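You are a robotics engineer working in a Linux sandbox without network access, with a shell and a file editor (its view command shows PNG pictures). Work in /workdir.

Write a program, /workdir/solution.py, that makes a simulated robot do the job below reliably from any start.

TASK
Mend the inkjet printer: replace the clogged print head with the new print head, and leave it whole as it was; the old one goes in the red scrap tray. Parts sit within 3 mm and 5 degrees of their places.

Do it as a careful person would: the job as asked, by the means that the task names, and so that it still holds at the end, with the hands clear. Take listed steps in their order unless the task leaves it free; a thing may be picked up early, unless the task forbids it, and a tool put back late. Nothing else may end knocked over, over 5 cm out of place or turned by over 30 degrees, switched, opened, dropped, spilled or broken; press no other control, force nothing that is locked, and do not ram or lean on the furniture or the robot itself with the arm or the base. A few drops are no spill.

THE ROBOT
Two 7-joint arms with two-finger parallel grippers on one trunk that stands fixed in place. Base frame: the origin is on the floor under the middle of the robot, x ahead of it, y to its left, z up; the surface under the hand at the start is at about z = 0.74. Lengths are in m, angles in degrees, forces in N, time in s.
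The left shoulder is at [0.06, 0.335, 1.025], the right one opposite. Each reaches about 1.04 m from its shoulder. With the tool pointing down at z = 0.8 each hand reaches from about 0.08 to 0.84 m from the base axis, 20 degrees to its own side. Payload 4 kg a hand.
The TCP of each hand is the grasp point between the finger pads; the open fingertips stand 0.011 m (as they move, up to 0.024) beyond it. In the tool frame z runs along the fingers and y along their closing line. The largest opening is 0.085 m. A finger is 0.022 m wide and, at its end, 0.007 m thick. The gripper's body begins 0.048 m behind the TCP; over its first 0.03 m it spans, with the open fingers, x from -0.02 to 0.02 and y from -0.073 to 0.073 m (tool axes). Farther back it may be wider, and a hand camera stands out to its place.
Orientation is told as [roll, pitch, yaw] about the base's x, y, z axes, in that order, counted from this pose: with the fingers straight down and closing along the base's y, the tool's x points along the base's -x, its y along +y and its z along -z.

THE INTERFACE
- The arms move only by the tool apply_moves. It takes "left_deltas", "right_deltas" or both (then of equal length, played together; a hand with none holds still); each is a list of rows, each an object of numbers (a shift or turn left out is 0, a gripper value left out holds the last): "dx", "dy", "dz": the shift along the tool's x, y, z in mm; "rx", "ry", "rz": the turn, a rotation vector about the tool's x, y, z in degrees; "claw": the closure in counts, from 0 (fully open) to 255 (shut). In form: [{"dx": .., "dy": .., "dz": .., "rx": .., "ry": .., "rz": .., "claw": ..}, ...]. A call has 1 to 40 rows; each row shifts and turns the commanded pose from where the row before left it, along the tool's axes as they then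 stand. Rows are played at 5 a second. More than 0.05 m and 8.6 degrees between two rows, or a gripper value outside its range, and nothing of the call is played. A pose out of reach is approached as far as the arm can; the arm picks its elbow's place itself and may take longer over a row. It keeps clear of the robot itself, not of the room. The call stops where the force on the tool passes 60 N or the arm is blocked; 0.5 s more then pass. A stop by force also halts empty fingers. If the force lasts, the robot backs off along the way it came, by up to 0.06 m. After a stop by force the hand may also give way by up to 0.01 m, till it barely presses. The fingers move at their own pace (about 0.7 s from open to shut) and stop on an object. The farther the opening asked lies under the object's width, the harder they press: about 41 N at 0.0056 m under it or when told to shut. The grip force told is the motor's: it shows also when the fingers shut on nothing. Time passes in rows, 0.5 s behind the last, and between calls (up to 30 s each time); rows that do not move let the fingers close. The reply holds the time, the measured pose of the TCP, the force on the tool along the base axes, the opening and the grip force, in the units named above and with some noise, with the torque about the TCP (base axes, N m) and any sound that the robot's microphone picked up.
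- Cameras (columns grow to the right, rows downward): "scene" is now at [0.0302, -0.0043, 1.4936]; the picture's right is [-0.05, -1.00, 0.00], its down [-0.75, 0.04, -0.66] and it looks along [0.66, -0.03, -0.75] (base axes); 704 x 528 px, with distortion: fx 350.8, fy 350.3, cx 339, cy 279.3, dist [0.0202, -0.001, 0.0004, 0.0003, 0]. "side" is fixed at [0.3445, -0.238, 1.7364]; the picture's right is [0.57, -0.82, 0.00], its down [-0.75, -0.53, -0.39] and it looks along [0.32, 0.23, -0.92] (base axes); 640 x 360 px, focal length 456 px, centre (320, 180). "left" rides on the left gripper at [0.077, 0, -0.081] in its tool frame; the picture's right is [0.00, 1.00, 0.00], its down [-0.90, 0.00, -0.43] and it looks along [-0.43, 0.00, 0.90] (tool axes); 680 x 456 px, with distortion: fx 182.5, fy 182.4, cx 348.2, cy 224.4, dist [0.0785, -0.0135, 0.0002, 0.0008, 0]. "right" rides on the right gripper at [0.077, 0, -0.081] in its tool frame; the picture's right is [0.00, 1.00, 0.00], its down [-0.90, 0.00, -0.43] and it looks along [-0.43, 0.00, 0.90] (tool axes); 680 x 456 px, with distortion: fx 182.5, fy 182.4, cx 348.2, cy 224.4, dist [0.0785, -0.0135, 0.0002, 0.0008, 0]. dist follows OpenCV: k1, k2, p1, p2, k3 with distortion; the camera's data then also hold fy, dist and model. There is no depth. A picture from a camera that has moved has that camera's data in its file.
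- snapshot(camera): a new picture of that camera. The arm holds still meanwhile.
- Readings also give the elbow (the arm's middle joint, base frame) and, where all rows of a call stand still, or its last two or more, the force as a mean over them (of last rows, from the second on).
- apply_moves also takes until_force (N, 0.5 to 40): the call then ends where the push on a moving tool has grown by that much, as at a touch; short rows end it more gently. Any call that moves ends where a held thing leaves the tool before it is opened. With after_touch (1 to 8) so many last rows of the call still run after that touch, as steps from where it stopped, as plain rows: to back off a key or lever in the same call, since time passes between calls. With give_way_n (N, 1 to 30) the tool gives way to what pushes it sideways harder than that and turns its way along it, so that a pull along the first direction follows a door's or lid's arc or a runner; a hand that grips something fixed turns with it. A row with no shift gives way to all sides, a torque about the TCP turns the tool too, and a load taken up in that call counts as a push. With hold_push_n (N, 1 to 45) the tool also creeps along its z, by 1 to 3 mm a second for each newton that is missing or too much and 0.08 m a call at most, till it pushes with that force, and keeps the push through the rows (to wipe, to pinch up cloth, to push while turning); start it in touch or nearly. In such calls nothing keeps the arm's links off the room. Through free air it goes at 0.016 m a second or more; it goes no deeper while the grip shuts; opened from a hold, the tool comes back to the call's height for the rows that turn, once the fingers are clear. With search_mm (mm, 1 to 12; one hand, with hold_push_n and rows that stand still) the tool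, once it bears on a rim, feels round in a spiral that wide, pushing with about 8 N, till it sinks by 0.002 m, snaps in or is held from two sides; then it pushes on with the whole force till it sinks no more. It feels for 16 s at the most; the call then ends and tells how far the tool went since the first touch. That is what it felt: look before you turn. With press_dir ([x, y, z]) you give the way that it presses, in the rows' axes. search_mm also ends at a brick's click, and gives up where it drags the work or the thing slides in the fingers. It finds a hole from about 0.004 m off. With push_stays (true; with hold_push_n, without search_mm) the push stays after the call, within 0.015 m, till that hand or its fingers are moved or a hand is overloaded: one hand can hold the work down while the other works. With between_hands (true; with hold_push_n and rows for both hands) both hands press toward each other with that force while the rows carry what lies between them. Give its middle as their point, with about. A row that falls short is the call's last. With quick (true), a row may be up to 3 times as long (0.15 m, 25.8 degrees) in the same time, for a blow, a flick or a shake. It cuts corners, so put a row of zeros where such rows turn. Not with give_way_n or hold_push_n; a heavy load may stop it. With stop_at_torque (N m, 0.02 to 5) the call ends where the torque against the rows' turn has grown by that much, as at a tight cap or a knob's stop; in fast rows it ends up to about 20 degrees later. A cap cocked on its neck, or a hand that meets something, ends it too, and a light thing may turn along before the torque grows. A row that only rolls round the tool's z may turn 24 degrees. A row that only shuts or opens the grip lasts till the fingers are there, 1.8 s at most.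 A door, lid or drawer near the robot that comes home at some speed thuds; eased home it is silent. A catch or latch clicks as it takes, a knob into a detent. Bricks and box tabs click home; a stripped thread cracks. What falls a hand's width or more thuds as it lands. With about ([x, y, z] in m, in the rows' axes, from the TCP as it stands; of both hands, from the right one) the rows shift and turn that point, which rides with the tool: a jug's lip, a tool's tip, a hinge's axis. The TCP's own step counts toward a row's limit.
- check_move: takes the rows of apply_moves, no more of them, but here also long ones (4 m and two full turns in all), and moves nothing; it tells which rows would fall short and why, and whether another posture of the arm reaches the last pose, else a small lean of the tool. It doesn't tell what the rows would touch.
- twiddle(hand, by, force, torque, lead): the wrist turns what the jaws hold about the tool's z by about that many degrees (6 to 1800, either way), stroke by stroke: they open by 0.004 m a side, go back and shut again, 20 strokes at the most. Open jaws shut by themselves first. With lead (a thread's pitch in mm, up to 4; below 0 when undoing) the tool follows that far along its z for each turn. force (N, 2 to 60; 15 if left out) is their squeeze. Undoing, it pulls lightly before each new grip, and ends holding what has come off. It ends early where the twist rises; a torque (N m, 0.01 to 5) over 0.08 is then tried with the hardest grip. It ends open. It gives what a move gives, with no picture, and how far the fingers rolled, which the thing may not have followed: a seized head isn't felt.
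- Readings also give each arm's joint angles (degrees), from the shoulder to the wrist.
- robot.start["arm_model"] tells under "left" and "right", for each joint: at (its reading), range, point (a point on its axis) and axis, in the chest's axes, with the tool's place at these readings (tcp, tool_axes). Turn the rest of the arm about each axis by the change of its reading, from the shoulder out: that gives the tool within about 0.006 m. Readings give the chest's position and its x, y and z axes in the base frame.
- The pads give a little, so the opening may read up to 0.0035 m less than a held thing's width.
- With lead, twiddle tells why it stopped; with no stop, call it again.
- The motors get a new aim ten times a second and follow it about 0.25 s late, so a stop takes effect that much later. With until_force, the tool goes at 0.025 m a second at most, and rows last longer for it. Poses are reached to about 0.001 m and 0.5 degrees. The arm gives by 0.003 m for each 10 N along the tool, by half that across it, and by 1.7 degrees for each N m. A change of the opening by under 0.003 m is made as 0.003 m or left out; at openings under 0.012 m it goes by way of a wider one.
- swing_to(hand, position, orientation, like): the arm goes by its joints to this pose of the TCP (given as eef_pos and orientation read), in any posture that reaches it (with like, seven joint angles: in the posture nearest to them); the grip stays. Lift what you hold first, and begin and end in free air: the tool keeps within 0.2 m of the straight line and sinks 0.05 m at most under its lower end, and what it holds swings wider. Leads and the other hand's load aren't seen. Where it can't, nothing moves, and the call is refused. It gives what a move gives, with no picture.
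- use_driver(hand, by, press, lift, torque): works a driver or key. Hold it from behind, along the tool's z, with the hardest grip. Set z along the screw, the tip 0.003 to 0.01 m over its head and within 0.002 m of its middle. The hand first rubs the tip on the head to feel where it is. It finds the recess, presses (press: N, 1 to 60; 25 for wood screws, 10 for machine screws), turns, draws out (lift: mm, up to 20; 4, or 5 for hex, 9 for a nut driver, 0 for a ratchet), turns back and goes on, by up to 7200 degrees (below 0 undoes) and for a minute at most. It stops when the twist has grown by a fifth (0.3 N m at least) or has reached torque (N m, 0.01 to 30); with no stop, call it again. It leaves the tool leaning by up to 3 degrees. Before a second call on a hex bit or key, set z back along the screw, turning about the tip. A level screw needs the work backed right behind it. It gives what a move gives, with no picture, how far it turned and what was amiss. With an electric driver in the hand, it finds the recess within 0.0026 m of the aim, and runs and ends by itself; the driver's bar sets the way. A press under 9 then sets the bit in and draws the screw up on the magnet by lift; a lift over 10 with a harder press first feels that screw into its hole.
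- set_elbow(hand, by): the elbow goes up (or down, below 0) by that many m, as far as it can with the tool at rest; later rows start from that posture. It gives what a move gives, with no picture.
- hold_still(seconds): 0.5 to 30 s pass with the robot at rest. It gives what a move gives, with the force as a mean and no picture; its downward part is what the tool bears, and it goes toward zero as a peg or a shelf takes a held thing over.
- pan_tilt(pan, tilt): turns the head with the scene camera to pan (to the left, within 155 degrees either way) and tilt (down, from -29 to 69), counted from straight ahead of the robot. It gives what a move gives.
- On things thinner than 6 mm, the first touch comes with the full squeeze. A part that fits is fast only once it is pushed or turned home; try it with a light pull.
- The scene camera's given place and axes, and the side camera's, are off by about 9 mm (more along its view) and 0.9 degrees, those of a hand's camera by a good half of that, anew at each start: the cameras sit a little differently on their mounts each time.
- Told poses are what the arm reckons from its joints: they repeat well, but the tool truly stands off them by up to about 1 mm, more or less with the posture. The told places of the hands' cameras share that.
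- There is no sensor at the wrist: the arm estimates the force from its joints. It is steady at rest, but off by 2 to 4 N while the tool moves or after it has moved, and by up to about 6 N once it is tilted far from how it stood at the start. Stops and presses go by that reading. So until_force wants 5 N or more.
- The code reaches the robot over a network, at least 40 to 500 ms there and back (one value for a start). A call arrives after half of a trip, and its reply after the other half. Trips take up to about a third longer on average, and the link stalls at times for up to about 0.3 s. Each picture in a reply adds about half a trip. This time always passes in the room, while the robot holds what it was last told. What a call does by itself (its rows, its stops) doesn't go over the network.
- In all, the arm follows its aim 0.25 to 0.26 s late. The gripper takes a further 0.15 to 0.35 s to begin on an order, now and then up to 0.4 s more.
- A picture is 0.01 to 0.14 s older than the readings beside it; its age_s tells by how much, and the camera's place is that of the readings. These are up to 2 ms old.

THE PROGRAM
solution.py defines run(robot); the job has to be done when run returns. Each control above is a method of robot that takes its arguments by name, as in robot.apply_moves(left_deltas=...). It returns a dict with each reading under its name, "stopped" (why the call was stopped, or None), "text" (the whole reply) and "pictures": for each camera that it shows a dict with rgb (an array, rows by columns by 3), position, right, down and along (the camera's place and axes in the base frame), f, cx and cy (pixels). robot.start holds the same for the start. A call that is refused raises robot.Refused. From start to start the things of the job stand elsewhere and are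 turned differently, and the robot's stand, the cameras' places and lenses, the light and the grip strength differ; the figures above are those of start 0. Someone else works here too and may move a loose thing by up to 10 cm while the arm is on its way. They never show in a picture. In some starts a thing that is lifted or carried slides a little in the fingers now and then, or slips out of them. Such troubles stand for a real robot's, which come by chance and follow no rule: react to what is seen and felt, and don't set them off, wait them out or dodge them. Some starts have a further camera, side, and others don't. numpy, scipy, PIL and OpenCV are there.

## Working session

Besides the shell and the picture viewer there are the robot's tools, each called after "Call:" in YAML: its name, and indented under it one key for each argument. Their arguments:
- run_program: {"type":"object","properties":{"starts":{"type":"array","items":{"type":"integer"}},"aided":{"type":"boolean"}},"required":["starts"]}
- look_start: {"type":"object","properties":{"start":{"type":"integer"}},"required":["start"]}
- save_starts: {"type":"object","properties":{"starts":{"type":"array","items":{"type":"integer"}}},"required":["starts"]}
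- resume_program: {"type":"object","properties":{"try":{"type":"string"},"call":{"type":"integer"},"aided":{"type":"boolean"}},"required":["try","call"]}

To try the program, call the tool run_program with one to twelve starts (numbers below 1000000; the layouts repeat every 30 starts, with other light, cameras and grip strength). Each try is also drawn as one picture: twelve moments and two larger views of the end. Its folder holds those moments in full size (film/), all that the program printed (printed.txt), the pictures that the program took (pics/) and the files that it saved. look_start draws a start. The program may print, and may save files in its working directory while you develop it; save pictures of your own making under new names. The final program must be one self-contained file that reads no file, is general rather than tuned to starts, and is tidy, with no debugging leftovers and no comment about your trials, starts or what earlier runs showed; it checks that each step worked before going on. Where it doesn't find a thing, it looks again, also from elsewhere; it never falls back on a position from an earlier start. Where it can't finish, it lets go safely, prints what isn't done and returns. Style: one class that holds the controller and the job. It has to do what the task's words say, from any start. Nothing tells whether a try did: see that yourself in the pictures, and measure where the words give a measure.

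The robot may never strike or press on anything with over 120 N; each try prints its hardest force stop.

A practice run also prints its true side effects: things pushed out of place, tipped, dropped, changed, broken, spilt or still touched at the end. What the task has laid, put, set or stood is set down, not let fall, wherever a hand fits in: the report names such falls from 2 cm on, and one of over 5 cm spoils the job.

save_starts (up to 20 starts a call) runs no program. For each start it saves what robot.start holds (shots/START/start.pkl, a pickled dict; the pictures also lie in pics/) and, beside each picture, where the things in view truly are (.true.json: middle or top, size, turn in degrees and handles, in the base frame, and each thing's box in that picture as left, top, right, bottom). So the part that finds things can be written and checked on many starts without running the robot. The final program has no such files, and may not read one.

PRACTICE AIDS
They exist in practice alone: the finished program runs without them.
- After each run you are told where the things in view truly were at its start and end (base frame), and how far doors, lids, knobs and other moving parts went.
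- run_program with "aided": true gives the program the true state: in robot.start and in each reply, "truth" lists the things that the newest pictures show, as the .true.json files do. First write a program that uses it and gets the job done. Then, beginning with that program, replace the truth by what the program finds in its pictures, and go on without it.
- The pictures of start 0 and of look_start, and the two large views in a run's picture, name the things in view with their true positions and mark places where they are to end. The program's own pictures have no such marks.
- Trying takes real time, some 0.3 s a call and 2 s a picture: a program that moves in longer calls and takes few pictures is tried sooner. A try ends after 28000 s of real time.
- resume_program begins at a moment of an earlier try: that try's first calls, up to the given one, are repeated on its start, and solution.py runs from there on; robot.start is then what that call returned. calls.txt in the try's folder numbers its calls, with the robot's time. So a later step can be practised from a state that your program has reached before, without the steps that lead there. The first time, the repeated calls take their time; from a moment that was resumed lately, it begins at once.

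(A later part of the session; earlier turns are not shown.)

```bash
cd /workdir; cat dev/build.sh dev/debug.py dev/drops.py dev/show.sh; tail -40 runs/019_start35/log.txt; cat runs/019_start35/printed.txt
```

```text
#!/bin/bash
cd /workdir; cat src/*.py > solution.py
for f in "$@"; do cat dev/$f.py >> solution.py; done
python3 -c "import ast;ast.parse(open('solution.py').read())" && wc -l solution.py


# ================================================================ development logging
import pickle as _pickle, time as _time, traceback as _tb
_NAMES={'colour cartridge':'colour ink cartridge','black cartridge':'black ink cartridge','old head':'clogged print head','new head':'new print head','tray':'red scrap tray','printer':'inkjet printer'}
import builtins as _bi
_LOG=[]
def print(*a):
    line=' '.join(map(str,a))
    with open('log.txt','a') as f: f.write(line+'\n')
    if line.startswith(('Stopping','Tidying')):
        with open('log.txt','a') as f: f.write(_tb.format_exc())
    if line.startswith(('Trying','Stopping','Tidying','Not done','The ','Traceback','real time')): _LOG.append(line[:1500].replace('Trying again: the ','').replace(' out of the fingers',''))
np.set_printoptions(suppress=True,linewidth=220)
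def _show(T): return 'p%s r%s'%((T[:3,3]*1e3).round(1).tolist(),turn_of(T).round(1).tolist())
def _tp(T): return 'p%s yaw %.1f tilt %.1f'%((T[:3,3]*1e3).round(1).tolist(),yaw_of(T),tilt_of(T))
class _Spy:
    def __init__(s,r): s._r=r; s.truth={}; s.fresh=[]; s.n=0; s.calls=0; s.start=r.start; s.Refused=r.Refused
    def __getattr__(s,k):
        f=getattr(s._r,k)
        def g(**kw):
            rep=f(**kw); s.calls+=1
            if rep.get('truth'):
                s.fresh=rep['truth']
                for o in rep['truth']: s.truth[o['name']]=o
            if k=='snapshot': s.pic=rep['pictures'][kw['camera']]
            elif k=='check_move':
                if 'fall short' in rep['text']: print('      CHECK',rep['text'][:400].replace('\n',' '))
            else:
                h=kw.get('hand') or ('left' if 'left_deltas' in kw else 'right'); rows=kw.get(h+'_deltas',[])
                print('      #%d %s'%(s.calls,k[:5]),h[0],len(rows),'t',rep['t'],rep[h+'_eef_pos'],rep[h+'_orientation'],'F',rep[h+'_force'],'w',rep[h+'_gripper_width'],'j',[round(j) for j in rep[h+'_joint angles']],{a:b for a,b in kw.items() if a=='until_force'} or '',(rep['stopped'] or '')[:90],rep.get('heard',''))
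            return rep
        return g
def _true(spy,name):
    for o in spy.fresh:
        if o['name']==_NAMES[name]:
            T=rigid(o['centre'],(0,0,o['yaw']+90))
            if name=='printer': T[:3,3]-=T[:3,0]*0.024
            if name in('printer','tray'): T[2,3]=0.74
            return T,o['tilt']
def _err(self,name,pose):
    t=_true(self.robot,name)
    if t is None: return '%s: %s'%(name,_tp(pose))
    return '%s: %s ERR %s dyaw %.1f (true tilt %d)'%(name,_tp(pose),((pose-t[0])[:3,3]*1e3).round(1).tolist(),(yaw_of(pose)-yaw_of(t[0])+180)%360-180,t[1])
_fit,_best=fit,best_sighting
def fit(views,group,*a,**k):
    r=_fit(views,group,*a,**k)
    if len(group)>1 or len(a)>3 and np.any(a[3]): print('    fit share %.2f'%r[2],'mount',_show(r[1]))
    return r
_twin=best_way_round; _QUIET=[0]
def best_way_round(*a,**k):
    r=_twin(*a,**k)
    if r is not a[2]: print('    twin merit %.2f pattern %.2f vs %.2f %.2f'%(r.merit,400*r.pattern,a[2].merit,400*a[2].pattern),'SURE' if r.sure else 'unsure',_tp(r.pose))
    return r
def best_sighting(*a,**k):
    r=_best(*a,**k)
    if not _QUIET[0]: print('    sighting e %.2f c %.2f o %.2f'%(r.edges,r.colours,r.odds),'m %.2f'%r.merit,'SURE' if r.sure else 'unsure',_tp(r.pose))
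    return r
class _Debug(PrinterRepair):
    def look(self,camera):
        v=super().look(camera); r=self.robot; r.n+=1; tag='%03d_%s'%(r.n,camera)
        print('    look',tag)
        state={k:x for k,x in vars(self).items() if k not in('robot','readings','clutter','bulk')}
        _pickle.dump(dict(r.pic,hand=camera,rep={k:x for k,x in self.readings.items() if k!='pictures'},truth=r.fresh,state=state),open(tag+'.pkl','wb'))
        return v
    def survey(self):
        super().survey(); np.savez_compressed('clutter.npz',clutter=self.clutter,bulk=self.bulk)
        print('  survey',[_tp(self.places[n]) for n in('tray','new head')])
    def rake(self,name):
        print('RAKE',name); super().rake(name)
    def confirm(self,name,view):
        print('  confirm',name); super().confirm(name,view); print('  confirmed',_err(self,name,self.places[name]))
    def measure_printer(self,*a):
        super().measure_printer(*a); print('  measured',_err(self,'printer',self.places['printer']),'mount',_show(self.mounts['right']))
    def hunt(self):
        n=self.lost[0]; print('HUNT',self.lost); t=_time.time(); super().hunt(); print('  found',_err(self,n,self.places[n]),'%.0f s'%(_time.time()-t))
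    def see_grip(self,view):
        s=super().see_grip(view); h=self.held; T=self.tool(h.hand)
        print('  grip known',_err(self,h.name,T@h.grip))
        if s is not None: print('  grip seen ',_err(self,h.name,T@s),'| vs ref %.1f mm %.1f deg'%(gap(h.seen,s)[0]*1e3,gap(h.seen,s)[1]))
        return s
    def best_pick(self,name,goal):
        t=_time.time(); r=super().best_pick(name,goal)
        if r: print('PICK',name,goal,r[0],'seating',r[1].seating,'w',round(r[1].width*1e3),'gape',r[2],_tp(self.places[name]@r[1].pose@DOWN),'%.1f s'%(_time.time()-t))
        return r
    def put(self,goal):
        print('PUT',self.held.name,goal); super().put(goal)
    def slide_printer(self,goal):
        print('SLIDE to',_tp(goal)); return super().slide_printer(goal)
def run(robot):
    t=_time.time()
    try: _Debug(_Spy(robot)).mend()
    except Exception: print(_tb.format_exc())
    print('real time %.0f s, cpu %.0f s'%(_time.time()-t,_time.process_time())); _bi.print(' | '.join(_LOG)[-1400:])


class _Debug(_Debug):
    """practice only: lets each part go once over the printer, to exercise the recovery"""
    def follow(self,hand,path):
        if not hasattr(self,'dropped'): self.dropped=set(); self.rng=np.random.default_rng(int(_time.time()*1000)%2**31)
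        h=self.held
        if h and h.hand==hand and len(path)>8 and (h.name,len(self.latched)) not in self.dropped:
            local=(inverse(self.places['printer'])@path@h.grip)[:,:3,3]
            over=np.flatnonzero((local[:,0]>-0.1)&(abs(local[:,1])<0.19)&(local[:,0]<0.1)&(local[:,2]>0.13))
            if len(over)>2:
                self.dropped.add((h.name,len(self.latched)))
                if self.rng.random()<0.6:
                    k=max(int(self.rng.choice(over))-2,0); rows=rows_along(np.concatenate([[self.tool(hand)],path]))[:k+4]
                    rows[k]['claw']=round(255*(1-(h.width+0.02)/WIDEST)); self.held=None; self.play(hand,rows+STILL)
                    self.lost=h.name,(self.tool(hand)@h.grip)[:3,3]
                    raise Setback(f'the {h.name} TESTDROP')
        super().follow(hand,path)
#!/bin/bash
# show.sh run from-regex nth to-regex
awk -v a="$2" -v n="$3" '$0~a{c++} c>=n' /workdir/runs/$1/log.txt | awk -v b="$4" '$0~b{exit} {print}' | sed -E "s/ j \[[^]]*\]//; s/^ +//; s/ apply//; s/\{'until_force': ([0-9]+)\}/uf\1/; s/stopped in row ([0-9]+).*as much.*/STOP\1/; s/ t [0-9.]+//; s/, / /g" | cut -c1-170
  confirm tray
    sighting e 0.89 c 0.78 o 0.79 m 3.24 SURE p[619.8, 204.6, 738.6] yaw 179.9 tilt 0.4
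  confirmed tray: p[619.8, 204.6, 738.6] yaw 179.9 tilt 0.4
  confirm old head
    sighting e 0.28 c 0.37 o -0.13 m 0.39 unsure p[605.6, 217.8, 768.8] yaw -61.4 tilt 0.2
    twin merit 0.05 pattern 0.49 vs 0.39 -2.05 unsure p[605.5, 218.2, 776.1] yaw 117.2 tilt 89.9
HUNT ('old head', array([0.61891682, 0.20494947, 0.76919281]))
      #280 apply l 1 t 678.4 [0.6183, 0.2044, 0.8392] [0.2, 0.3, -88.0] F [-0.7, -2.8, 0.9] w 0.0851 j [25, 48, 24, 76, -20, 60, -91]   
      #282 apply l 31 t 686.1 [0.6186, 0.2043, 0.8629] [0.2, 0.0, 62.0] F [-1.1, 0.0, 1.7] w 0.0851 j [-2, 48, -29, 73, 24, 65, 89]   
    look 048_left
      #285 apply l 18 t 691.6 [0.6192, 0.2047, 0.8639] [0.0, 0.2, 167.0] F [-0.7, -2.0, 0.6] w 0.0851 j [11, 45, -3, 74, 2, 61, -1]   
    look 049_left
      #288 apply l 18 t 697.1 [0.6188, 0.205, 0.8617] [-0.4, -0.3, -88.5] F [0.0, -2.1, 0.8] w 0.0851 j [24, 46, 23, 74, -19, 64, -91]   
    look 050_left
    sighting e 0.71 c 0.72 o 0.60 m 2.63 SURE p[593.2, 220.4, 768.5] yaw -74.9 tilt 0.6
    sighting e 0.70 c 0.72 o 0.60 m 2.63 SURE p[593.2, 220.5, 768.4] yaw -74.6 tilt 0.1
  found old head: p[593.2, 220.5, 768.4] yaw -74.6 tilt 0.1 40 s
The new head and both cartridges are seated, and the old head lies in the tray.
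SLIDE to p[667.4, -89.5, 740.0] yaw -0.1 tilt 0.0
      #291 apply l 20 t 720.3 [0.3181, 0.5181, 1.0203] [-0.3, 0.2, -144.9] F [0.8, -0.9, 0.3] w 0.0851 j [-10, 3, 27, 109, -1, 68, 3]   
      #292 apply r 1 t 721.9 [0.3199, -0.5198, 1.02] [0.0, 0.1, 145.1] F [-0.4, -0.9, -0.2] w 0.0451 j [-55, 5, -20, 107, 2, 68, -1]   
      #294 apply r 16 t 726.5 [0.4555, -0.2378, 0.889] [-0.3, 0.2, 90.4] F [0.6, 0.2, 1.6] w 0.0451 j [-6, 27, -26, 107, 15, 49, -118]   
      #295 apply r 20 t 731.3 [0.4558, -0.2376, 0.8289] [0.1, -0.1, 90.8] F [-0.3, -0.1, 0.3] w 0.0451 j [-3, 33, -22, 111, 18, 40, -120] {'until_force': 7}  
      #296 apply r 1 t 733.5 [0.4555, -0.2375, 0.8291] [0.1, -0.1, 90.6] F [-0.8, 0.3, 1.1] w 0.02 j [-3, 33, -22, 111, 18, 40, -120]   
      #297 apply r 21 t 738.5 [0.5686, -0.1647, 0.8292] [0.6, 0.8, 89.3] F [-12.9, -4.7, -5.5] w 0.02 j [6, 46, -22, 83, 19, 56, -124]   
      #298 apply r 3 t 740.0 [0.5751, -0.1613, 0.8292] [0.6, 0.6, 89.2] F [-13.3, -4.5, -6.8] w 0.02 j [6, 47, -22, 82, 19, 56, -123]   
      #299 apply r 3 t 741.5 [0.575, -0.1613, 0.8292] [0.4, 0.6, 89.2] F [-2.8, 2.3, -1.9] w 0.02 j [6, 46, -21, 82, 19, 56, -123]   
      #300 apply r 1 t 743.0 [0.5755, -0.1609, 0.83] [-0.1, 0.0, 90.2] F [0.1, 0.8, -0.3] w 0.0448 j [6, 46, -22, 83, 19, 55, -122]   
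      #301 apply r 7 t 745.2 [0.5756, -0.1614, 0.89] [-0.2, 0.0, 90.2] F [-0.5, 0.0, -0.4] w 0.0448 j [6, 42, -22, 79, 17, 63, -120]   
      #302 apply r 1 t 746.9 [0.5755, -0.1615, 0.8897] [-0.1, 0.0, 90.2] F [-0.6, 0.1, -0.3] w 0.0848 j [6, 42, -22, 79, 17, 63, -120]   
      #304 apply r 8 t 750.0 [0.6505, -0.0954, 0.9383] [-9.7, -2.4, 97.0] F [-1.1, -0.7, 0.2] w 0.0848 j [10, 44, -24, 65, 20, 64, -117]   
    look 051_right
      #307 apply r 18 t 755.5 [0.651, -0.0954, 0.9379] [-0.2, 10.1, -158.0] F [-0.2, 1.4, 1.7] w 0.0848 j [1, 50, -47, 64, 38, 70, -22]   
    look 052_right
      #310 apply r 18 t 760.9 [0.6495, -0.0961, 0.9381] [9.8, -2.5, -53.3] F [-1.9, 0.9, 0.2] w 0.0848 j [-4, 56, -65, 64, 54, 77, 75]   
    look 053_right
    fit share 0.82 mount p[-0.2, -0.2, 0.3] r[-0.1, 0.0, -0.0]
  measured printer: p[668.1, -92.1, 739.8] yaw -1.0 tilt 0.1 mount p[0.5, -0.0, 3.3] r[0.0, 0.1, 0.1]
      #313 apply r 26 t 772.3 [0.3227, -0.5216, 1.0222] [0.1, -0.1, 145.4] F [0.1, 2.7, -1.3] w 0.0848 j [-78, 8, -47, 105, 6, 70, -5]   
real time 920 s, cpu 123 s
The new head and both cartridges are seated, and the old head lies in the tray. | real time 920 s, cpu 123 s
```

```bash
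cd /workdir; cp -r src src_020; dev/build.sh debug
```

```text
1574 solution.py
```

Call:
run_program:
  starts: [58,33,39,40,41,42]

```text
start 58: the program ran to its end; ended at 735 s after 313 calls; force stops 0; side effects: none; picture: runs/021_start58/film.png
truly, at the start (base frame, m): new print head middle [0.778, 0.111, 0.765], turned 39.0 degrees; black ink cartridge middle [0.671, -0.124, 0.85], turned -90.0 degrees; colour ink cartridge middle [0.671, -0.151, 0.85], turned -90.0 degrees; clogged print head middle [0.666, -0.14, 0.835], turned -90.0 degrees; scrap tray top [0.62, 0.155, 0.744], turned -90.0 degrees; inkjet printer middle [0.69, -0.14, 0.802], turned -90.0 degrees; red scrap tray middle [0.62, 0.155, 0.755], turned -90.0 degrees
truly, at the end (base frame, m): new print head middle [0.664, -0.143, 0.835], turned -92.0 degrees; black ink cartridge middle [0.67, -0.126, 0.85], turned -92.0 degrees; colour ink cartridge middle [0.669, -0.154, 0.85], turned -92.0 degrees; clogged print head middle [0.641, 0.136, 0.769], turned 1.0 degrees; scrap tray top [0.62, 0.155, 0.744], turned -90.0 degrees; key cap middle [0.573, -0.562, 0.746], turned -116.0 degrees; key cap middle [0.577, -0.613, 0.746], turned -79.0 degrees; key cap middle [0.632, -0.562, 0.746], turned -125.0 degrees; key cap middle [0.628, -0.615, 0.746], turned -107.0 degrees
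The new head and both cartridges are seated, and the old head lies in the tray. | real time 739 s, cpu 115 s

start 33: the program ran to its end; ended at 630 s after 303 calls; force stops 0; side effects: none; picture: runs/021_start33/film.png
truly, at the start (base frame, m): new print head middle [0.756, 0.075, 0.765], turned -109.0 degrees; black ink cartridge middle [0.621, -0.174, 0.85], turned -90.0 degrees; colour ink cartridge middle [0.621, -0.201, 0.85], turned -90.0 degrees; clogged print head middle [0.616, -0.19, 0.835], turned -90.0 degrees; scrap tray top [0.57, 0.105, 0.744], turned -90.0 degrees; inkjet printer middle [0.64, -0.19, 0.802], turned -90.0 degrees; red scrap tray middle [0.57, 0.105, 0.755], turned -90.0 degrees
truly, at the end (base frame, m): new print head middle [0.617, -0.19, 0.835], turned -92.0 degrees; black ink cartridge middle [0.622, -0.174, 0.85], turned -91.0 degrees; colour ink cartridge middle [0.621, -0.202, 0.85], turned -91.0 degrees; clogged print head middle [0.565, 0.105, 0.769], turned 0.0 degrees; scrap tray top [0.57, 0.105, 0.744], turned -90.0 degrees; key cap middle [0.523, -0.611, 0.746], turned -116.0 degrees; key cap middle [0.527, -0.663, 0.746], turned -79.0 degrees; key cap middle [0.582, -0.612, 0.746], turned -125.0 degrees; key cap middle [0.578, -0.665, 0.746], turned -107.0 degrees; key cap middle [0.633, -0.612, 0.746], turned -59.0 degrees; key cap middle [0.632, -0.666, 0.746], turned -59.0 degrees
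The new head and both cartridges are seated, and the old head lies in the tray. | real time 651 s, cpu 90 s

start 39: the program ran to its end; ended at 774 s after 356 calls; force stops 0; side effects: none; picture: runs/021_start39/film.png
truly, at the start (base frame, m): new print head middle [0.727, 0.091, 0.765], turned 149.0 degrees; black ink cartridge middle [0.621, -0.174, 0.85], turned -90.0 degrees; colour ink cartridge middle [0.621, -0.201, 0.85], turned -90.0 degrees; clogged print head middle [0.616, -0.19, 0.835], turned -90.0 degrees; scrap tray top [0.57, 0.105, 0.744], turned -90.0 degrees; inkjet printer middle [0.64, -0.19, 0.802], turned -90.0 degrees; red scrap tray middle [0.57, 0.105, 0.755], turned -90.0 degrees
truly, at the end (base frame, m): new print head middle [0.615, -0.191, 0.835], turned -90.0 degrees; black ink cartridge middle [0.62, -0.174, 0.85], turned -90.0 degrees; colour ink cartridge middle [0.62, -0.202, 0.85], turned -90.0 degrees; clogged print head middle [0.572, 0.105, 0.769], turned 16.0 degrees; scrap tray top [0.57, 0.105, 0.744], turned -90.0 degrees; key cap middle [0.523, -0.611, 0.746], turned -116.0 degrees; key cap middle [0.527, -0.663, 0.746], turned -79.0 degrees; key cap middle [0.582, -0.612, 0.746], turned -125.0 degrees; key cap middle [0.578, -0.665, 0.746], turned -107.0 degrees; key cap middle [0.633, -0.612, 0.746], turned -59.0 degrees; key cap middle [0.632, -0.666, 0.746], turned -59.0 degrees
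fingers missed the colour cartridge. | The new head and both cartridges are seated, and the old head lies in the tray. | real time 793 s, cpu 131 s

start 40: the program ran to its end; ended at 581 s after 282 calls; force stops 0; side effects: none; picture: runs/021_start40/film.png
truly, at the start (base frame, m): new print head middle [0.774, 0.086, 0.765], turned -125.0 degrees; black ink cartridge middle [0.671, -0.224, 0.85], turned -90.0 degrees; colour ink cartridge middle [0.671, -0.251, 0.85], turned -90.0 degrees; clogged print head middle [0.666, -0.24, 0.835], turned -90.0 degrees; scrap tray top [0.62, 0.055, 0.744], turned -90.0 degrees; red scrap tray middle [0.62, 0.055, 0.755], turned -90.0 degrees; inkjet printer middle [0.69, -0.24, 0.802], turned -90.0 degrees
truly, at the end (base frame, m): new print head middle [0.664, -0.241, 0.835], turned -91.0 degrees; black ink cartridge middle [0.67, -0.225, 0.85], turned -91.0 degrees; colour ink cartridge middle [0.669, -0.253, 0.85], turned -91.0 degrees; clogged print head middle [0.621, 0.056, 0.769], turned -30.0 degrees; scrap tray top [0.62, 0.055, 0.744], turned -90.0 degrees; key cap middle [0.573, -0.661, 0.746], turned -116.0 degrees; key cap middle [0.577, -0.713, 0.746], turned -79.0 degrees; key cap middle [0.632, -0.662, 0.746], turned -125.0 degrees
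The new head and both cartridges are seated, and the old head lies in the tray. | real time 591 s, cpu 88 s

start 41: the program ran to its end; ended at 835 s after 400 calls; force stops 0; side effects: none; picture: runs/021_start41/film.png
truly, at the start (base frame, m): new print head middle [0.716, 0.195, 0.765], turned -43.0 degrees; black ink cartridge middle [0.621, -0.074, 0.85], turned -90.0 degrees; colour ink cartridge middle [0.621, -0.101, 0.85], turned -90.0 degrees; clogged print head middle [0.616, -0.09, 0.835], turned -90.0 degrees; scrap tray top [0.57, 0.205, 0.744], turned -90.0 degrees; inkjet printer middle [0.64, -0.09, 0.802], turned -90.0 degrees; red scrap tray middle [0.57, 0.205, 0.755], turned -90.0 degrees
truly, at the end (base frame, m): new print head middle [0.618, -0.095, 0.835], turned -92.0 degrees; black ink cartridge middle [0.624, -0.079, 0.85], turned -92.0 degrees; colour ink cartridge middle [0.623, -0.107, 0.85], turned -92.0 degrees; clogged print head middle [0.568, 0.207, 0.769], turned 150.0 degrees; scrap tray top [0.57, 0.205, 0.744], turned -90.0 degrees; key cap middle [0.523, -0.511, 0.746], turned -116.0 degrees; key cap middle [0.527, -0.563, 0.746], turned -79.0 degrees; key cap middle [0.578, -0.565, 0.746], turned -107.0 degrees; key cap middle [0.582, -0.512, 0.746], turned -125.0 degrees; key cap middle [0.633, -0.512, 0.746], turned -59.0 degrees; key cap middle [0.632, -0.566, 0.746], turned -59.0 degrees
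new head slipped. | new head did not go into its seat. | black cartridge slipped. | The new head and both cartridges are seated, and the old head lies in the tray. | real time 890 s, cpu 156 s

start 42: the program ran to its end; ended at 641 s after 303 calls; force stops 0; side effects: none; picture: runs/021_start42/film.png
truly, at the start (base frame, m): new print head middle [0.721, 0.142, 0.765], turned -72.0 degrees; black ink cartridge middle [0.621, -0.124, 0.85], turned -90.0 degrees; colour ink cartridge middle [0.621, -0.151, 0.85], turned -90.0 degrees; clogged print head middle [0.616, -0.14, 0.835], turned -90.0 degrees; scrap tray top [0.57, 0.155, 0.744], turned -90.0 degrees; red scrap tray middle [0.57, 0.155, 0.755], turned -90.0 degrees; inkjet printer middle [0.64, -0.14, 0.802], turned -90.0 degrees; key cap middle [0.523, -0.561, 0.746], turned -116.0 degrees; key cap middle [0.582, -0.562, 0.746], turned -125.0 degrees; key cap middle [0.633, -0.562, 0.746], turned -59.0 degrees; key cap middle [0.527, -0.613, 0.746], turned -79.0 degrees; key cap middle [0.578, -0.615, 0.746], turned -107.0 degrees
truly, at the end (base frame, m): new print head middle [0.616, -0.142, 0.835], turned -92.0 degrees; black ink cartridge middle [0.622, -0.126, 0.85], turned -92.0 degrees; colour ink cartridge middle [0.621, -0.153, 0.85], turned -91.0 degrees; clogged print head middle [0.57, 0.155, 0.769], turned -30.0 degrees; scrap tray top [0.57, 0.155, 0.744], turned -90.0 degrees; key cap middle [0.523, -0.561, 0.746], turned -116.0 degrees; key cap middle [0.527, -0.613, 0.746], turned -79.0 degrees; key cap middle [0.582, -0.562, 0.746], turned -125.0 degrees; key cap middle [0.578, -0.615, 0.746], turned -107.0 degrees; key cap middle [0.633, -0.562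, 0.746], turned -59.0 degrees; key cap middle [0.632, -0.616, 0.746], turned -59.0 degrees
colour cartridge slipped. | The new head and both cartridges are seated, and the old head lies in the tray. | real time 665 s, cpu 110 s
```

```bash
cd /workdir; python3 dev/t33.py 'runs/021_*' head; python3 dev/t33.py 'runs/021_*' cartridge; grep -n "Trying\|^PICK\|^PUT\|HUNT\|found" runs/021_start41/log.txt runs/021_start39/log.txt | cut -c1-200
```

```text
runs/021_start41/log.txt:57:PICK colour cartridge table right seating True w 53 gape 0.018 p[545.8, -153.1, 883.5] yaw 91.5 tilt 0.0 0.1 s
runs/021_start41/log.txt:87:PUT colour cartridge table
runs/021_start41/log.txt:101:PICK black cartridge table right seating True w 53 gape 0.018 p[545.1, -126.2, 883.5] yaw 91.6 tilt 0.0 0.1 s
runs/021_start41/log.txt:128:PUT black cartridge table
runs/021_start41/log.txt:142:PICK old head tray right seating True w 8 gape 0.018 p[512.9, -142.9, 866.5] yaw 91.6 tilt 0.0 0.2 s
runs/021_start41/log.txt:170:PUT old head tray
runs/021_start41/log.txt:184:PICK old head tray left seating True w 8 gape 0.02 p[386.4, -45.4, 796.4] yaw 90.7 tilt 0.1 1.4 s
runs/021_start41/log.txt:199:PUT old head tray
runs/021_start41/log.txt:216:PICK new head printer left seating True w 8 gape 0.02 p[691.9, 177.6, 796.2] yaw 137.0 tilt 0.0 1.4 s
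runs/021_start41/log.txt:231:PUT new head printer
runs/021_start41/log.txt:233:Trying again: the new head slipped out of the fingers.
runs/021_start41/log.txt:234:HUNT ('new head', array([0.37613056, 0.03799785, 0.77609956]))
runs/021_start41/log.txt:244:  found new head: p[385.7, 87.3, 765.0] yaw 75.6 tilt 0.2 30 s
runs/021_start41/log.txt:245:PICK new head printer right seating True w 8 gape 0.02 p[378.9, 60.2, 796.7] yaw 165.6 tilt 0.2 1.5 s
runs/021_start41/log.txt:260:PUT new head printer
runs/021_start41/log.txt:315:Trying again: the new head did not go into its seat.
runs/021_start41/log.txt:316:PUT new head printer
runs/021_start41/log.txt:339:PICK black cartridge printer right seating True w 53 gape 0.02 p[332.9, -207.2, 799.0] yaw -134.3 tilt 0.1 1.3 s
runs/021_start41/log.txt:353:PUT black cartridge printer
runs/021_start41/log.txt:355:Trying again: the black cartridge slipped out of the fingers.
runs/021_start41/log.txt:356:HUNT ('black cartridge', array([ 0.41610676, -0.14096656,  0.8678804 ]))
runs/021_start41/log.txt:375:  found black cartridge: p[393.2, -144.9, 765.6] yaw 62.1 tilt 0.0 64 s
runs/021_start41/log.txt:376:PICK black cartridge printer right seating False w 53 gape 0.02 p[393.1, -144.9, 803.2] yaw 152.1 tilt 0.0 0.9 s
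runs/021_start41/log.txt:392:PUT black cartridge printer
runs/021_start41/log.txt:420:PICK colour cartridge printer right seating True w 53 gape 0.02 p[366.6, -296.9, 798.7] yaw -164.6 tilt 0.0 0.9 s
runs/021_start41/log.txt:435:PUT colour cartridge printer
runs/021_start39/log.txt:57:PICK colour cartridge table right seating True w 53 gape 0.018 p[567.2, -220.3, 883.5] yaw 90.7 tilt 0.0 0.1 s
runs/021_start39/log.txt:85:PUT colour cartridge table
runs/021_start39/log.txt:99:PICK black cartridge table right seating True w 53 gape 0.018 p[566.9, -193.6, 883.4] yaw 90.9 tilt 0.0 0.1 s
runs/021_start39/log.txt:126:PUT black cartridge table
runs/021_start39/log.txt:140:PICK old head tray right seating True w 8 gape 0.018 p[534.7, -209.5, 866.7] yaw 90.8 tilt 0.0 0.2 s
runs/021_start39/log.txt:171:PUT old head tray
runs/021_start39/log.txt:188:PICK new head printer left seating False w 8 gape 0.02 p[737.8, 123.8, 794.1] yaw 149.5 tilt 14.8 1.4 s
runs/021_start39/log.txt:203:PUT new head printer
runs/021_start39/log.txt:218:PICK new head printer right seating True w 8 gape 0.02 p[388.4, -84.6, 796.3] yaw 165.2 tilt 0.0 1.3 s
runs/021_start39/log.txt:233:PUT new head printer
runs/021_start39/log.txt:263:PICK black cartridge printer right seating True w 53 gape 0.02 p[383.9, -270.8, 798.7] yaw -179.9 tilt 0.0 0.9 s
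runs/021_start39/log.txt:277:PUT black cartridge printer
runs/021_start39/log.txt:304:PICK colour cartridge printer right seating True w 53 gape 0.02 p[386.1, -361.7, 798.6] yaw 179.4 tilt 0.0 1.5 s
runs/021_start39/log.txt:319:Trying again: the fingers missed the colour cartridge.
runs/021_start39/log.txt:320:HUNT ('colour cartridge', array([ 0.38623822, -0.36173294,  0.76496066]))
runs/021_start39/log.txt:339:  found colour cartridge: p[365.0, -422.1, 766.4] yaw 63.0 tilt 90.1 62 s
runs/021_start39/log.txt:340:PICK colour cartridge printer right seating False w 30 gape 0.02 p[373.4, -405.7, 797.7] yaw -117.1 tilt 30.1 0.9 s
runs/021_start39/log.txt:355:PUT colour cartridge printer
runs/021_start39/log.txt:369:PICK colour cartridge printer right seating True w 53 gape 0.02 p[384.7, -361.5, 798.9] yaw -150.9 tilt 0.0 0.8 s
runs/021_start39/log.txt:387:PUT colour cartridge printer
```

View /workdir/runs/021_start41/film.png

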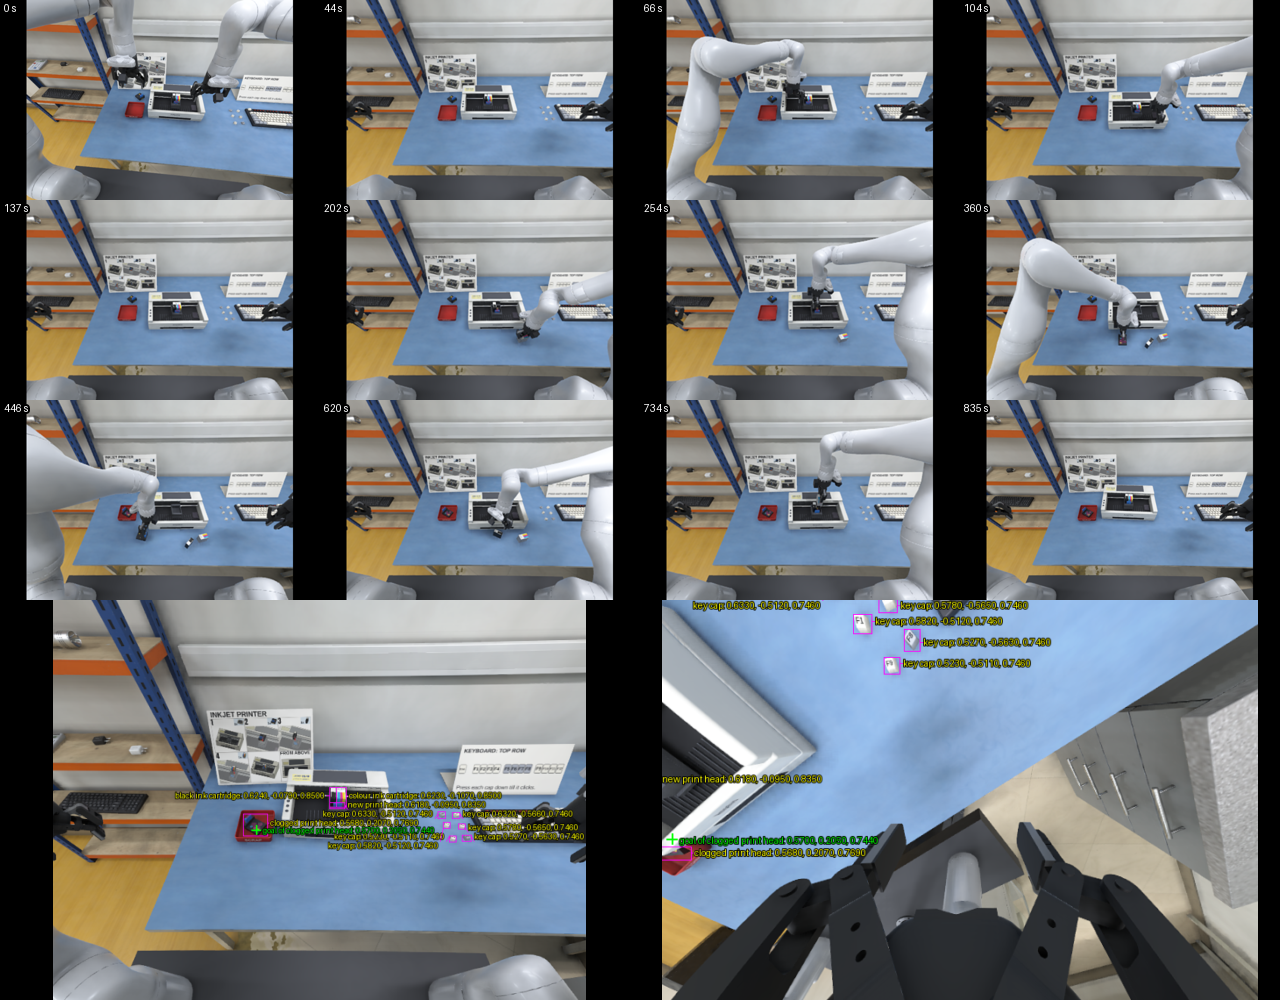

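```bash
cd /workdir; sed -n 245,339p runs/021_start41/log.txt | sed -E "s/ j \[[^]]*\]//; s/^ +//; s/ apply//; s/\{'until_force': ([0-9]+)\}/uf\1/; s/stopped in row ([0-9]+).*as much.*/STOP\1/; s/ t [0-9.]+//; s/, / /g" | cut -c1-170
```

```text
PICK new head printer right seating True w 8 gape 0.02 p[378.9 60.2 796.7] yaw 165.6 tilt 0.2 1.5 s
#199 l 21 [0.32 0.5208 1.0209] [-0.1 -0.1 -144.9] F [0.0 -0.3 0.7] w 0.0851   
#200 r 1 [0.3197 -0.5202 1.02] [-0.1 -0.1 144.8] F [1.2 2.0 -0.7] w 0.0274   
#202 r 25 [0.379 0.0597 0.8571] [0.0 -0.3 165.4] F [0.0 2.7 0.0] w 0.0274   
look 034_right
confirm new head
sighting e 0.84 c 0.82 o 0.79 m 3.23 SURE p[386.5 87.8 764.8] yaw 75.9 tilt 0.3
confirmed new head: p[386.5 87.8 764.8] yaw 75.9 tilt 0.3
#204 r 3 [0.3801 0.061 0.856] [0.0 -0.4 165.9] F [0.5 2.6 -0.2] w 0.0274   
#205 r 19 [0.3802 0.0614 0.7993] [-0.1 0.1 165.9] F [1.7 0.8 -0.9] w 0.0274 uf7  
#206 r 3 [0.3804 0.0604 0.7966] [0.0 -0.4 165.9] F [1.5 1.9 -1.4] w 0.0274   
#207 r 1 [0.3804 0.0604 0.7966] [0.0 -0.4 165.9] F [1.5 1.9 -1.2] w 0.0084   
look 035_right
grip known new head: p[386.5 87.8 764.8] yaw 75.9 tilt 0.3
grip seen  new head: p[386.2 87.6 763.7] yaw 76.0 tilt 0.4 | vs ref 1.1 mm 0.2 deg
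PUT new head printer
#210 r 34 [0.512 -0.1423 0.9183] [-0.1 0.0 92.1] F [0.4 1.2 -1.9] w 0.0084   
look 036_right
grip known new head: p[540.1 -140.8 886.5] yaw 2.1 tilt 0.2
grip seen  new head: p[540.4 -140.9 885.3] yaw 2.1 tilt 3.4 | vs ref 0.7 mm 3.4 deg
confirm printer
confirmed printer: p[540.7 -141.4 740.0] yaw 1.5 tilt 0.1
#212 r 3 [0.5119 -0.14 0.9186] [0.1 3.3 91.2] F [1.1 1.3 -1.7] w 0.0084   
#213 r 23 [0.512 -0.1412 0.8812] [0.0 2.7 91.3] F [0.8 3.3 -1.1] w 0.0084 uf7 STOP15
#214 r 10 [0.5121 -0.1412 0.8812] [0.0 2.7 91.3] F [0.7 2.5 -0.5] w 0.0084 uf7 STOP3
#215 r 3 [0.5118 -0.141 0.8813] [-0.4 3.2 91.5] F [1.2 3.5 -14.8] w 0.0087   
#216 r 3 [0.5123 -0.1396 0.8937] [0.1 4.2 92.1] F [-1.6 -0.2 -1.7] w 0.0084   
#217 r 3 [0.5121 -0.1399 0.8873] [-0.4 3.5 91.3] F [-0.9 -1.7 0.5] w 0.0084   
#218 r 3 [0.5121 -0.1404 0.8868] [-0.2 3.1 91.5] F [-1.4 -3.0 1.5] w 0.0084   
#219 r 3 [0.512 -0.1402 0.8863] [-0.2 3.3 91.4] F [-1.2 -4.8 0.9] w 0.0084   
#220 r 12 [0.512 -0.1402 0.8834] [-0.1 3.3 91.4] F [-1.0 1.1 -4.1] w 0.0084 uf7 STOP3
#221 r 11 [0.512 -0.1402 0.8834] [-0.1 3.3 91.4] F [-0.7 1.2 -1.4] w 0.0084 uf7 STOP3
#222 r 3 [0.5121 -0.1402 0.8835] [-0.1 3.3 91.4] F [1.3 -0.3 -14.9] w 0.0084   
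#223 r 3 [0.5116 -0.1406 0.8936] [-0.5 3.1 91.8] F [2.9 3.1 0.5] w 0.0084   
#224 r 3 [0.512 -0.1406 0.8883] [0.0 2.9 91.5] F [2.0 4.2 0.7] w 0.0084   
#225 r 3 [0.5117 -0.1409 0.8884] [-0.2 2.6 91.5] F [4.0 7.0 -1.7] w 0.0084   
#226 r 3 [0.5119 -0.1406 0.8883] [0.2 3.0 91.5] F [2.7 8.6 -2.1] w 0.0084   
#227 r 13 [0.5111 -0.1407 0.8828] [-0.1 2.9 91.3] F [1.2 0.4 -0.8] w 0.0084 uf7 STOP5
#228 r 11 [0.5113 -0.1408 0.8823] [-0.1 2.8 91.2] F [1.2 0.3 -0.8] w 0.0084 uf7 STOP3
#229 r 3 [0.5118 -0.1406 0.8866] [0.2 3.3 91.5] F [0.7 4.4 -3.7] w 0.0084   
#230 r 3 [0.5123 -0.1409 0.887] [0.1 3.0 91.6] F [-1.8 3.7 -4.0] w 0.0084   
#231 r 3 [0.5123 -0.1409 0.8875] [0.2 3.1 91.6] F [-4.3 3.9 -3.6] w 0.0084   
#232 r 3 [0.5122 -0.1407 0.8874] [0.0 3.4 91.6] F [-7.2 3.9 -1.4] w 0.0084   
#233 r 3 [0.5123 -0.1406 0.8876] [0.2 3.5 91.6] F [-8.7 3.7 -1.2] w 0.0084   
#234 r 12 [0.5121 -0.1407 0.8866] [0.0 3.4 91.4] F [-0.7 3.5 -1.6] w 0.0084 uf7 STOP3
#235 r 12 [0.5122 -0.1408 0.8821] [0.0 3.4 91.4] F [-0.6 2.4 -0.6] w 0.0084 uf7 STOP4
#236 r 11 [0.5122 -0.1408 0.882] [0.0 3.3 91.3] F [-0.3 2.2 -1.0] w 0.0084 uf7 STOP3
#237 r 3 [0.5124 -0.141 0.8848] [0.3 3.2 91.7] F [-2.7 2.7 -5.6] w 0.0087   
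#238 r 3 [0.5115 -0.1409 0.8894] [-0.6 3.4 91.7] F [-0.4 -0.5 -3.6] w 0.0084   
#239 r 3 [0.5114 -0.1406 0.8875] [-0.4 3.5 91.4] F [1.1 -1.9 -1.4] w 0.0084   
#240 r 3 [0.5112 -0.1409 0.8871] [-0.3 3.2 91.5] F [2.6 -1.3 -1.5] w 0.0084   
#241 r 3 [0.5111 -0.141 0.887] [-0.3 3.0 91.4] F [4.0 -2.3 -1.7] w 0.0084   
#242 r 12 [0.5113 -0.1412 0.8803] [-0.3 2.8 91.5] F [0.2 -0.1 -2.6] w 0.0084 uf7 STOP5
#243 r 10 [0.5114 -0.1413 0.8798] [-0.4 2.8 91.5] F [0.1 -0.3 -1.0] w 0.0084 uf7 STOP3
#244 r 3 [0.5112 -0.1405 0.8858] [-0.2 3.6 91.5] F [3.0 0.5 -2.5] w 0.0084   
#245 r 3 [0.5113 -0.1404 0.8857] [0.0 3.5 91.4] F [1.6 -3.7 0.3] w 0.0084   
#246 r 3 [0.5117 -0.1406 0.8841] [-0.1 3.6 91.4] F [0.3 -6.8 0.8] w 0.0084   
#247 r 3 [0.5119 -0.1404 0.8843] [0.1 3.8 91.4] F [-1.3 -10.8 0.5] w 0.0084   
#248 r 3 [0.5116 -0.1405 0.8842] [-0.2 3.7 91.3] F [0.3 -13.9 -0.8] w 0.0084   
#249 r 11 [0.5117 -0.1403 0.8829] [-0.3 3.6 91.4] F [0.1 1.2 -1.5] w 0.0084 uf7 STOP3
#250 r 11 [0.5117 -0.1403 0.8829] [-0.3 3.6 91.4] F [-0.1 1.4 -0.4] w 0.0084 uf7 STOP3
#251 r 3 [0.5118 -0.1402 0.8876] [0.1 3.7 91.5] F [0.4 -1.9 -2.1] w 0.0084   
#252 r 3 [0.5116 -0.1413 0.8882] [-0.2 2.7 91.7] F [-0.2 0.7 -1.7] w 0.0084   
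#253 r 3 [0.5118 -0.1412 0.8883] [0.0 2.8 91.7] F [-0.8 3.8 -1.1] w 0.0084   
#254 r 3 [0.5119 -0.1413 0.8884] [0.0 2.7 91.7] F [-0.8 5.8 -1.6] w 0.0084   
#255 r 3 [0.5115 -0.1412 0.8883] [-0.4 2.9 91.6] F [-1.1 9.9 -1.0] w 0.0084   
#256 r 13 [0.5117 -0.1411 0.8832] [-0.4 2.9 91.5] F [0.5 1.6 -3.9] w 0.0084 uf7 STOP4
#257 r 11 [0.5115 -0.1414 0.8781] [-0.5 2.7 91.6] F [0.3 2.0 -1.3] w 0.0084 uf7 STOP5
#258 r 9 [0.5115 -0.1413 0.8781] [-0.5 2.8 91.5] F [0.2 1.4 -0.5] w 0.0084 uf7 STOP3
#259 r 3 [0.5114 -0.1409 0.8818] [0.1 3.6 91.6] F [1.7 6.1 -5.4] w 0.0084   
Trying again: the new head did not go into its seat.
PUT new head printer
#261 r 8 [0.5131 -0.1436 0.9205] [0.1 3.5 91.6] F [-0.3 2.7 -2.0] w 0.0084   
look 037_right
grip known new head: p[541.7 -144.7 888.5] yaw 1.5 tilt 0.3
grip seen  new head: p[541.4 -143.0 885.4] yaw 1.6 tilt 1.6 | vs ref 2.5 mm 1.7 deg
confirm printer
confirmed printer: p[539.7 -141.9 740.2] yaw 1.5 tilt 0.1
#263 r 3 [0.5109 -0.1417 0.9203] [-0.4 4.5 91.6] F [0.5 1.8 -1.4] w 0.0084   
#264 r 23 [0.5113 -0.1419 0.8709] [-0.5 4.9 91.4] F [0.4 0.7 0.0] w 0.0084 uf7 STOP20
#265 r 6 [0.5114 -0.1422 0.8709] [-0.3 4.8 91.6] F [0.6 0.5 -0.1] w 0.0084 uf7 STOP3
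#266 r 3 [0.5118 -0.1421 0.8708] [-0.1 4.6 91.5] F [-0.4 0.3 4.3] w 0.0084   
#267 r 3 [0.5119 -0.1417 0.8705] [0.2 4.8 91.5] F [-1.0 -0.8 10.1] w 0.0084   
#268 r 3 [0.5117 -0.1417 0.8703] [0.1 4.8 91.5] F [-2.7 -1.5 15.1] w 0.0084   
#269 r 3 [0.5115 -0.1419 0.87] [0.2 4.7 91.5] F [-4.3 -2.1 20.0] w 0.0084   
#270 r 3 [0.5114 -0.1419 0.8698] [0.1 4.7 91.5] F [-5.3 -2.7 24.1] w 0.0084   
#271 r 3 [0.5118 -0.1425 0.8692] [0.8 4.5 91.6] F [-6.0 -3.9 30.1] w 0.0084   snap
#272 r 4 [0.5119 -0.1426 0.8692] [0.9 4.5 91.5] F [0.7 1.2 -0.4] w 0.0084   
#273 r 1 [0.5118 -0.1425 0.869] [0.9 4.5 91.5] F [1.3 1.1 -0.4] w 0.0232   
#274 r 7 [0.513 -0.1371 0.9285] [0.9 4.5 91.5] F [0.4 1.4 -1.3] w 0.0232   
look 038_right
confirm new head
fit share 0.90 mount p[0.0 0.0 0.0] r[0.0 0.0 0.0]
confirmed new head: p[539.9 -142.3 834.8] yaw 1.6 tilt 0.1
PICK black cartridge printer right seating True w 53 gape 0.02 p[332.9 -207.2 799.0] yaw -134.3 tilt 0.1 1.3 s
```

```bash
cd /workdir; sed -n 304,340p runs/021_start39/log.txt | sed -E "s/ j \[[^]]*\]//; s/^ +//; s/ apply//; s/\{'until_force': ([0-9]+)\}/uf\1/; s/stopped in row ([0-9]+).*as much.*/STOP\1/; s/, / /g" | cut -c1-170; cat dev/t33.py
```

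```text
PICK colour cartridge printer right seating True w 53 gape 0.02 p[386.1 -361.7 798.6] yaw 179.4 tilt 0.0 1.5 s
#240 r 1 t 514.1 [0.567 -0.1925 0.9425] [-0.3 -0.4 90.9] F [0.2 0.7 -0.9] w 0.0729   
#242 r 16 t 518.3 [0.3862 -0.3614 0.8594] [-0.2 0.2 179.4] F [0.6 0.0 1.0] w 0.0729   
look 037_right
confirm colour cartridge
sighting e 0.81 c 0.83 o 0.75 m 3.14 SURE p[386.2 -361.7 765.0] yaw 89.7 tilt 0.1
confirmed colour cartridge: p[386.2 -361.7 765.0] yaw 89.7 tilt 0.1
#244 r 3 t 520.8 [0.3871 -0.3622 0.8584] [0.3 -0.3 179.9] F [0.8 -0.6 0.6] w 0.0729   
#245 r 3 t 522.1 [0.3862 -0.3615 0.8585] [-0.2 -0.3 179.4] F [-0.1 -1.0 -0.6] w 0.0729   
#246 r 19 t 526.7 [0.3866 -0.3619 0.8069] [0.1 0.1 179.9] F [1.2 -0.8 2.4] w 0.0729 uf7 STOP19
#247 r 2 t 527.9 [0.3864 -0.3617 0.8069] [0.2 0.1 179.9] F [-0.1 -0.1 2.3] w 0.0729 uf7 STOP2
#248 r 3 t 529.2 [0.386 -0.3613 0.7987] [-0.2 -0.4 179.9] F [1.3 0.6 1.8] w 0.0742   
#249 r 1 t 531.0 [0.3857 -0.3613 0.7979] [-0.2 -0.2 179.9] F [0.3 0.4 0.1] w 0.0   
#250 r 1 t 532.9 [0.3864 -0.3611 0.7985] [-0.1 -0.1 179.5] F [0.1 0.7 -0.3] w 0.0736   
#251 r 7 t 535.0 [0.3865 -0.362 0.8579] [-0.2 -0.1 179.4] F [0.2 -0.3 -1.0] w 0.0736   
Trying again: the fingers missed the colour cartridge.
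HUNT ('colour cartridge' array([ 0.38623822 -0.36173294  0.76496066]))
#252 r 1 t 536.4 [0.3864 -0.362 0.8578] [-0.2 -0.1 179.4] F [0.2 -0.3 -1.0] w 0.0851   
#254 r 18 t 541.1 [0.3868 -0.3623 0.8761] [0.0 -0.3 70.6] F [-0.7 -0.9 -2.0] w 0.0851   
look 038_right
#257 r 18 t 545.9 [0.3854 -0.3612 0.8595] [0.1 0.0 175.2] F [-0.6 -0.2 -1.1] w 0.0851   
look 039_right
#260 r 18 t 550.8 [0.3869 -0.3623 0.8769] [0.1 0.1 -79.7] F [-0.1 -0.7 -1.4] w 0.0851   
look 040_right
sighting e 0.77 c 0.74 o 0.52 m 2.56 SURE p[365.3 -421.4 766.2] yaw 63.2 tilt 90.3
sighting e 0.77 c 0.73 o 0.52 m 2.53 SURE p[365.4 -421.4 766.1] yaw 63.0 tilt 90.1
#262 r 1 t 567.8 [0.3869 -0.3623 0.8769] [0.1 0.1 -79.7] F [0.0 -0.8 -1.3] w 0.0851   
#264 r 32 t 575.3 [0.3646 -0.4208 0.8656] [0.1 0.0 59.5] F [-0.3 1.2 -0.8] w 0.0851   
look 041_right
#267 r 18 t 580.1 [0.3663 -0.4218 0.865] [-0.1 -0.1 164.1] F [0.4 -0.3 -0.4] w 0.0851   
look 042_right
#270 r 18 t 585.0 [0.3653 -0.421 0.8663] [0.0 -0.1 -90.9] F [0.8 0.0 0.3] w 0.0851   
look 043_right
sighting e 0.77 c 0.81 o 0.57 m 2.71 SURE p[365.0 -422.0 766.4] yaw 63.0 tilt 89.9
sighting e 0.77 c 0.81 o 0.57 m 2.71 SURE p[365.0 -422.1 766.4] yaw 63.0 tilt 90.1
found colour cartridge: p[365.0 -422.1 766.4] yaw 63.0 tilt 90.1 62 s
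PICK colour cartridge printer right seating False w 30 gape 0.02 p[373.4 -405.7 797.7] yaw -117.1 tilt 30.1 0.9 s
"""all presses into a seat: contact height, place, force and outcome"""
from replay import *
for d in sorted(glob.glob('/workdir/runs/'+sys.argv[1])):
    L=log_of(d); name=None; rows=[]; P=None
    for l in L+['PUT x y']:
        m=re.match(r'  confirmed printer: p(\[.*?\]) yaw (\S+)',l)
        if m: P=eval(m[1]); py=float(m[2])
        m=re.match(r' +#\d+ apply r \d+ t \S+ (\[.*?\]) (\[.*?\]) F (\[.*?\]) w (\S+) j \[.*?\](.*)',l)
        if m and name: rows.append((np.array(eval(m[1]))*1e3,eval(m[2]),eval(m[3]),float(m[4]),m[5]))
        if l.startswith(('PUT','PICK','Trying','HUNT')):
            if name and rows:
                uf=[k for k,r in enumerate(rows) if 'until_force' in r[4]]
                if uf and P and sys.argv[2] in name:
                    k=uf[-1]; sn=[j for j,r in enumerate(rows) if 'snap' in r[4]]; j=sn[0] if sn else int(np.argmax([r[2][2] for r in rows]))
                    print(d[-11:],name[:5],'touch',(rows[k][0]-P).round(1),'yaw %.1f'%(rows[k][1][2]-py),'end',(rows[j][0]-P).round(1),'rp',rows[j][1][:2],'F',rows[j][2],'before %.0f'%rows[j-1][2][2],'SNAP' if sn else 'none')
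            m=re.match(r'PUT (.*) printer',l); name=m[1] if m else None; rows=[]
```

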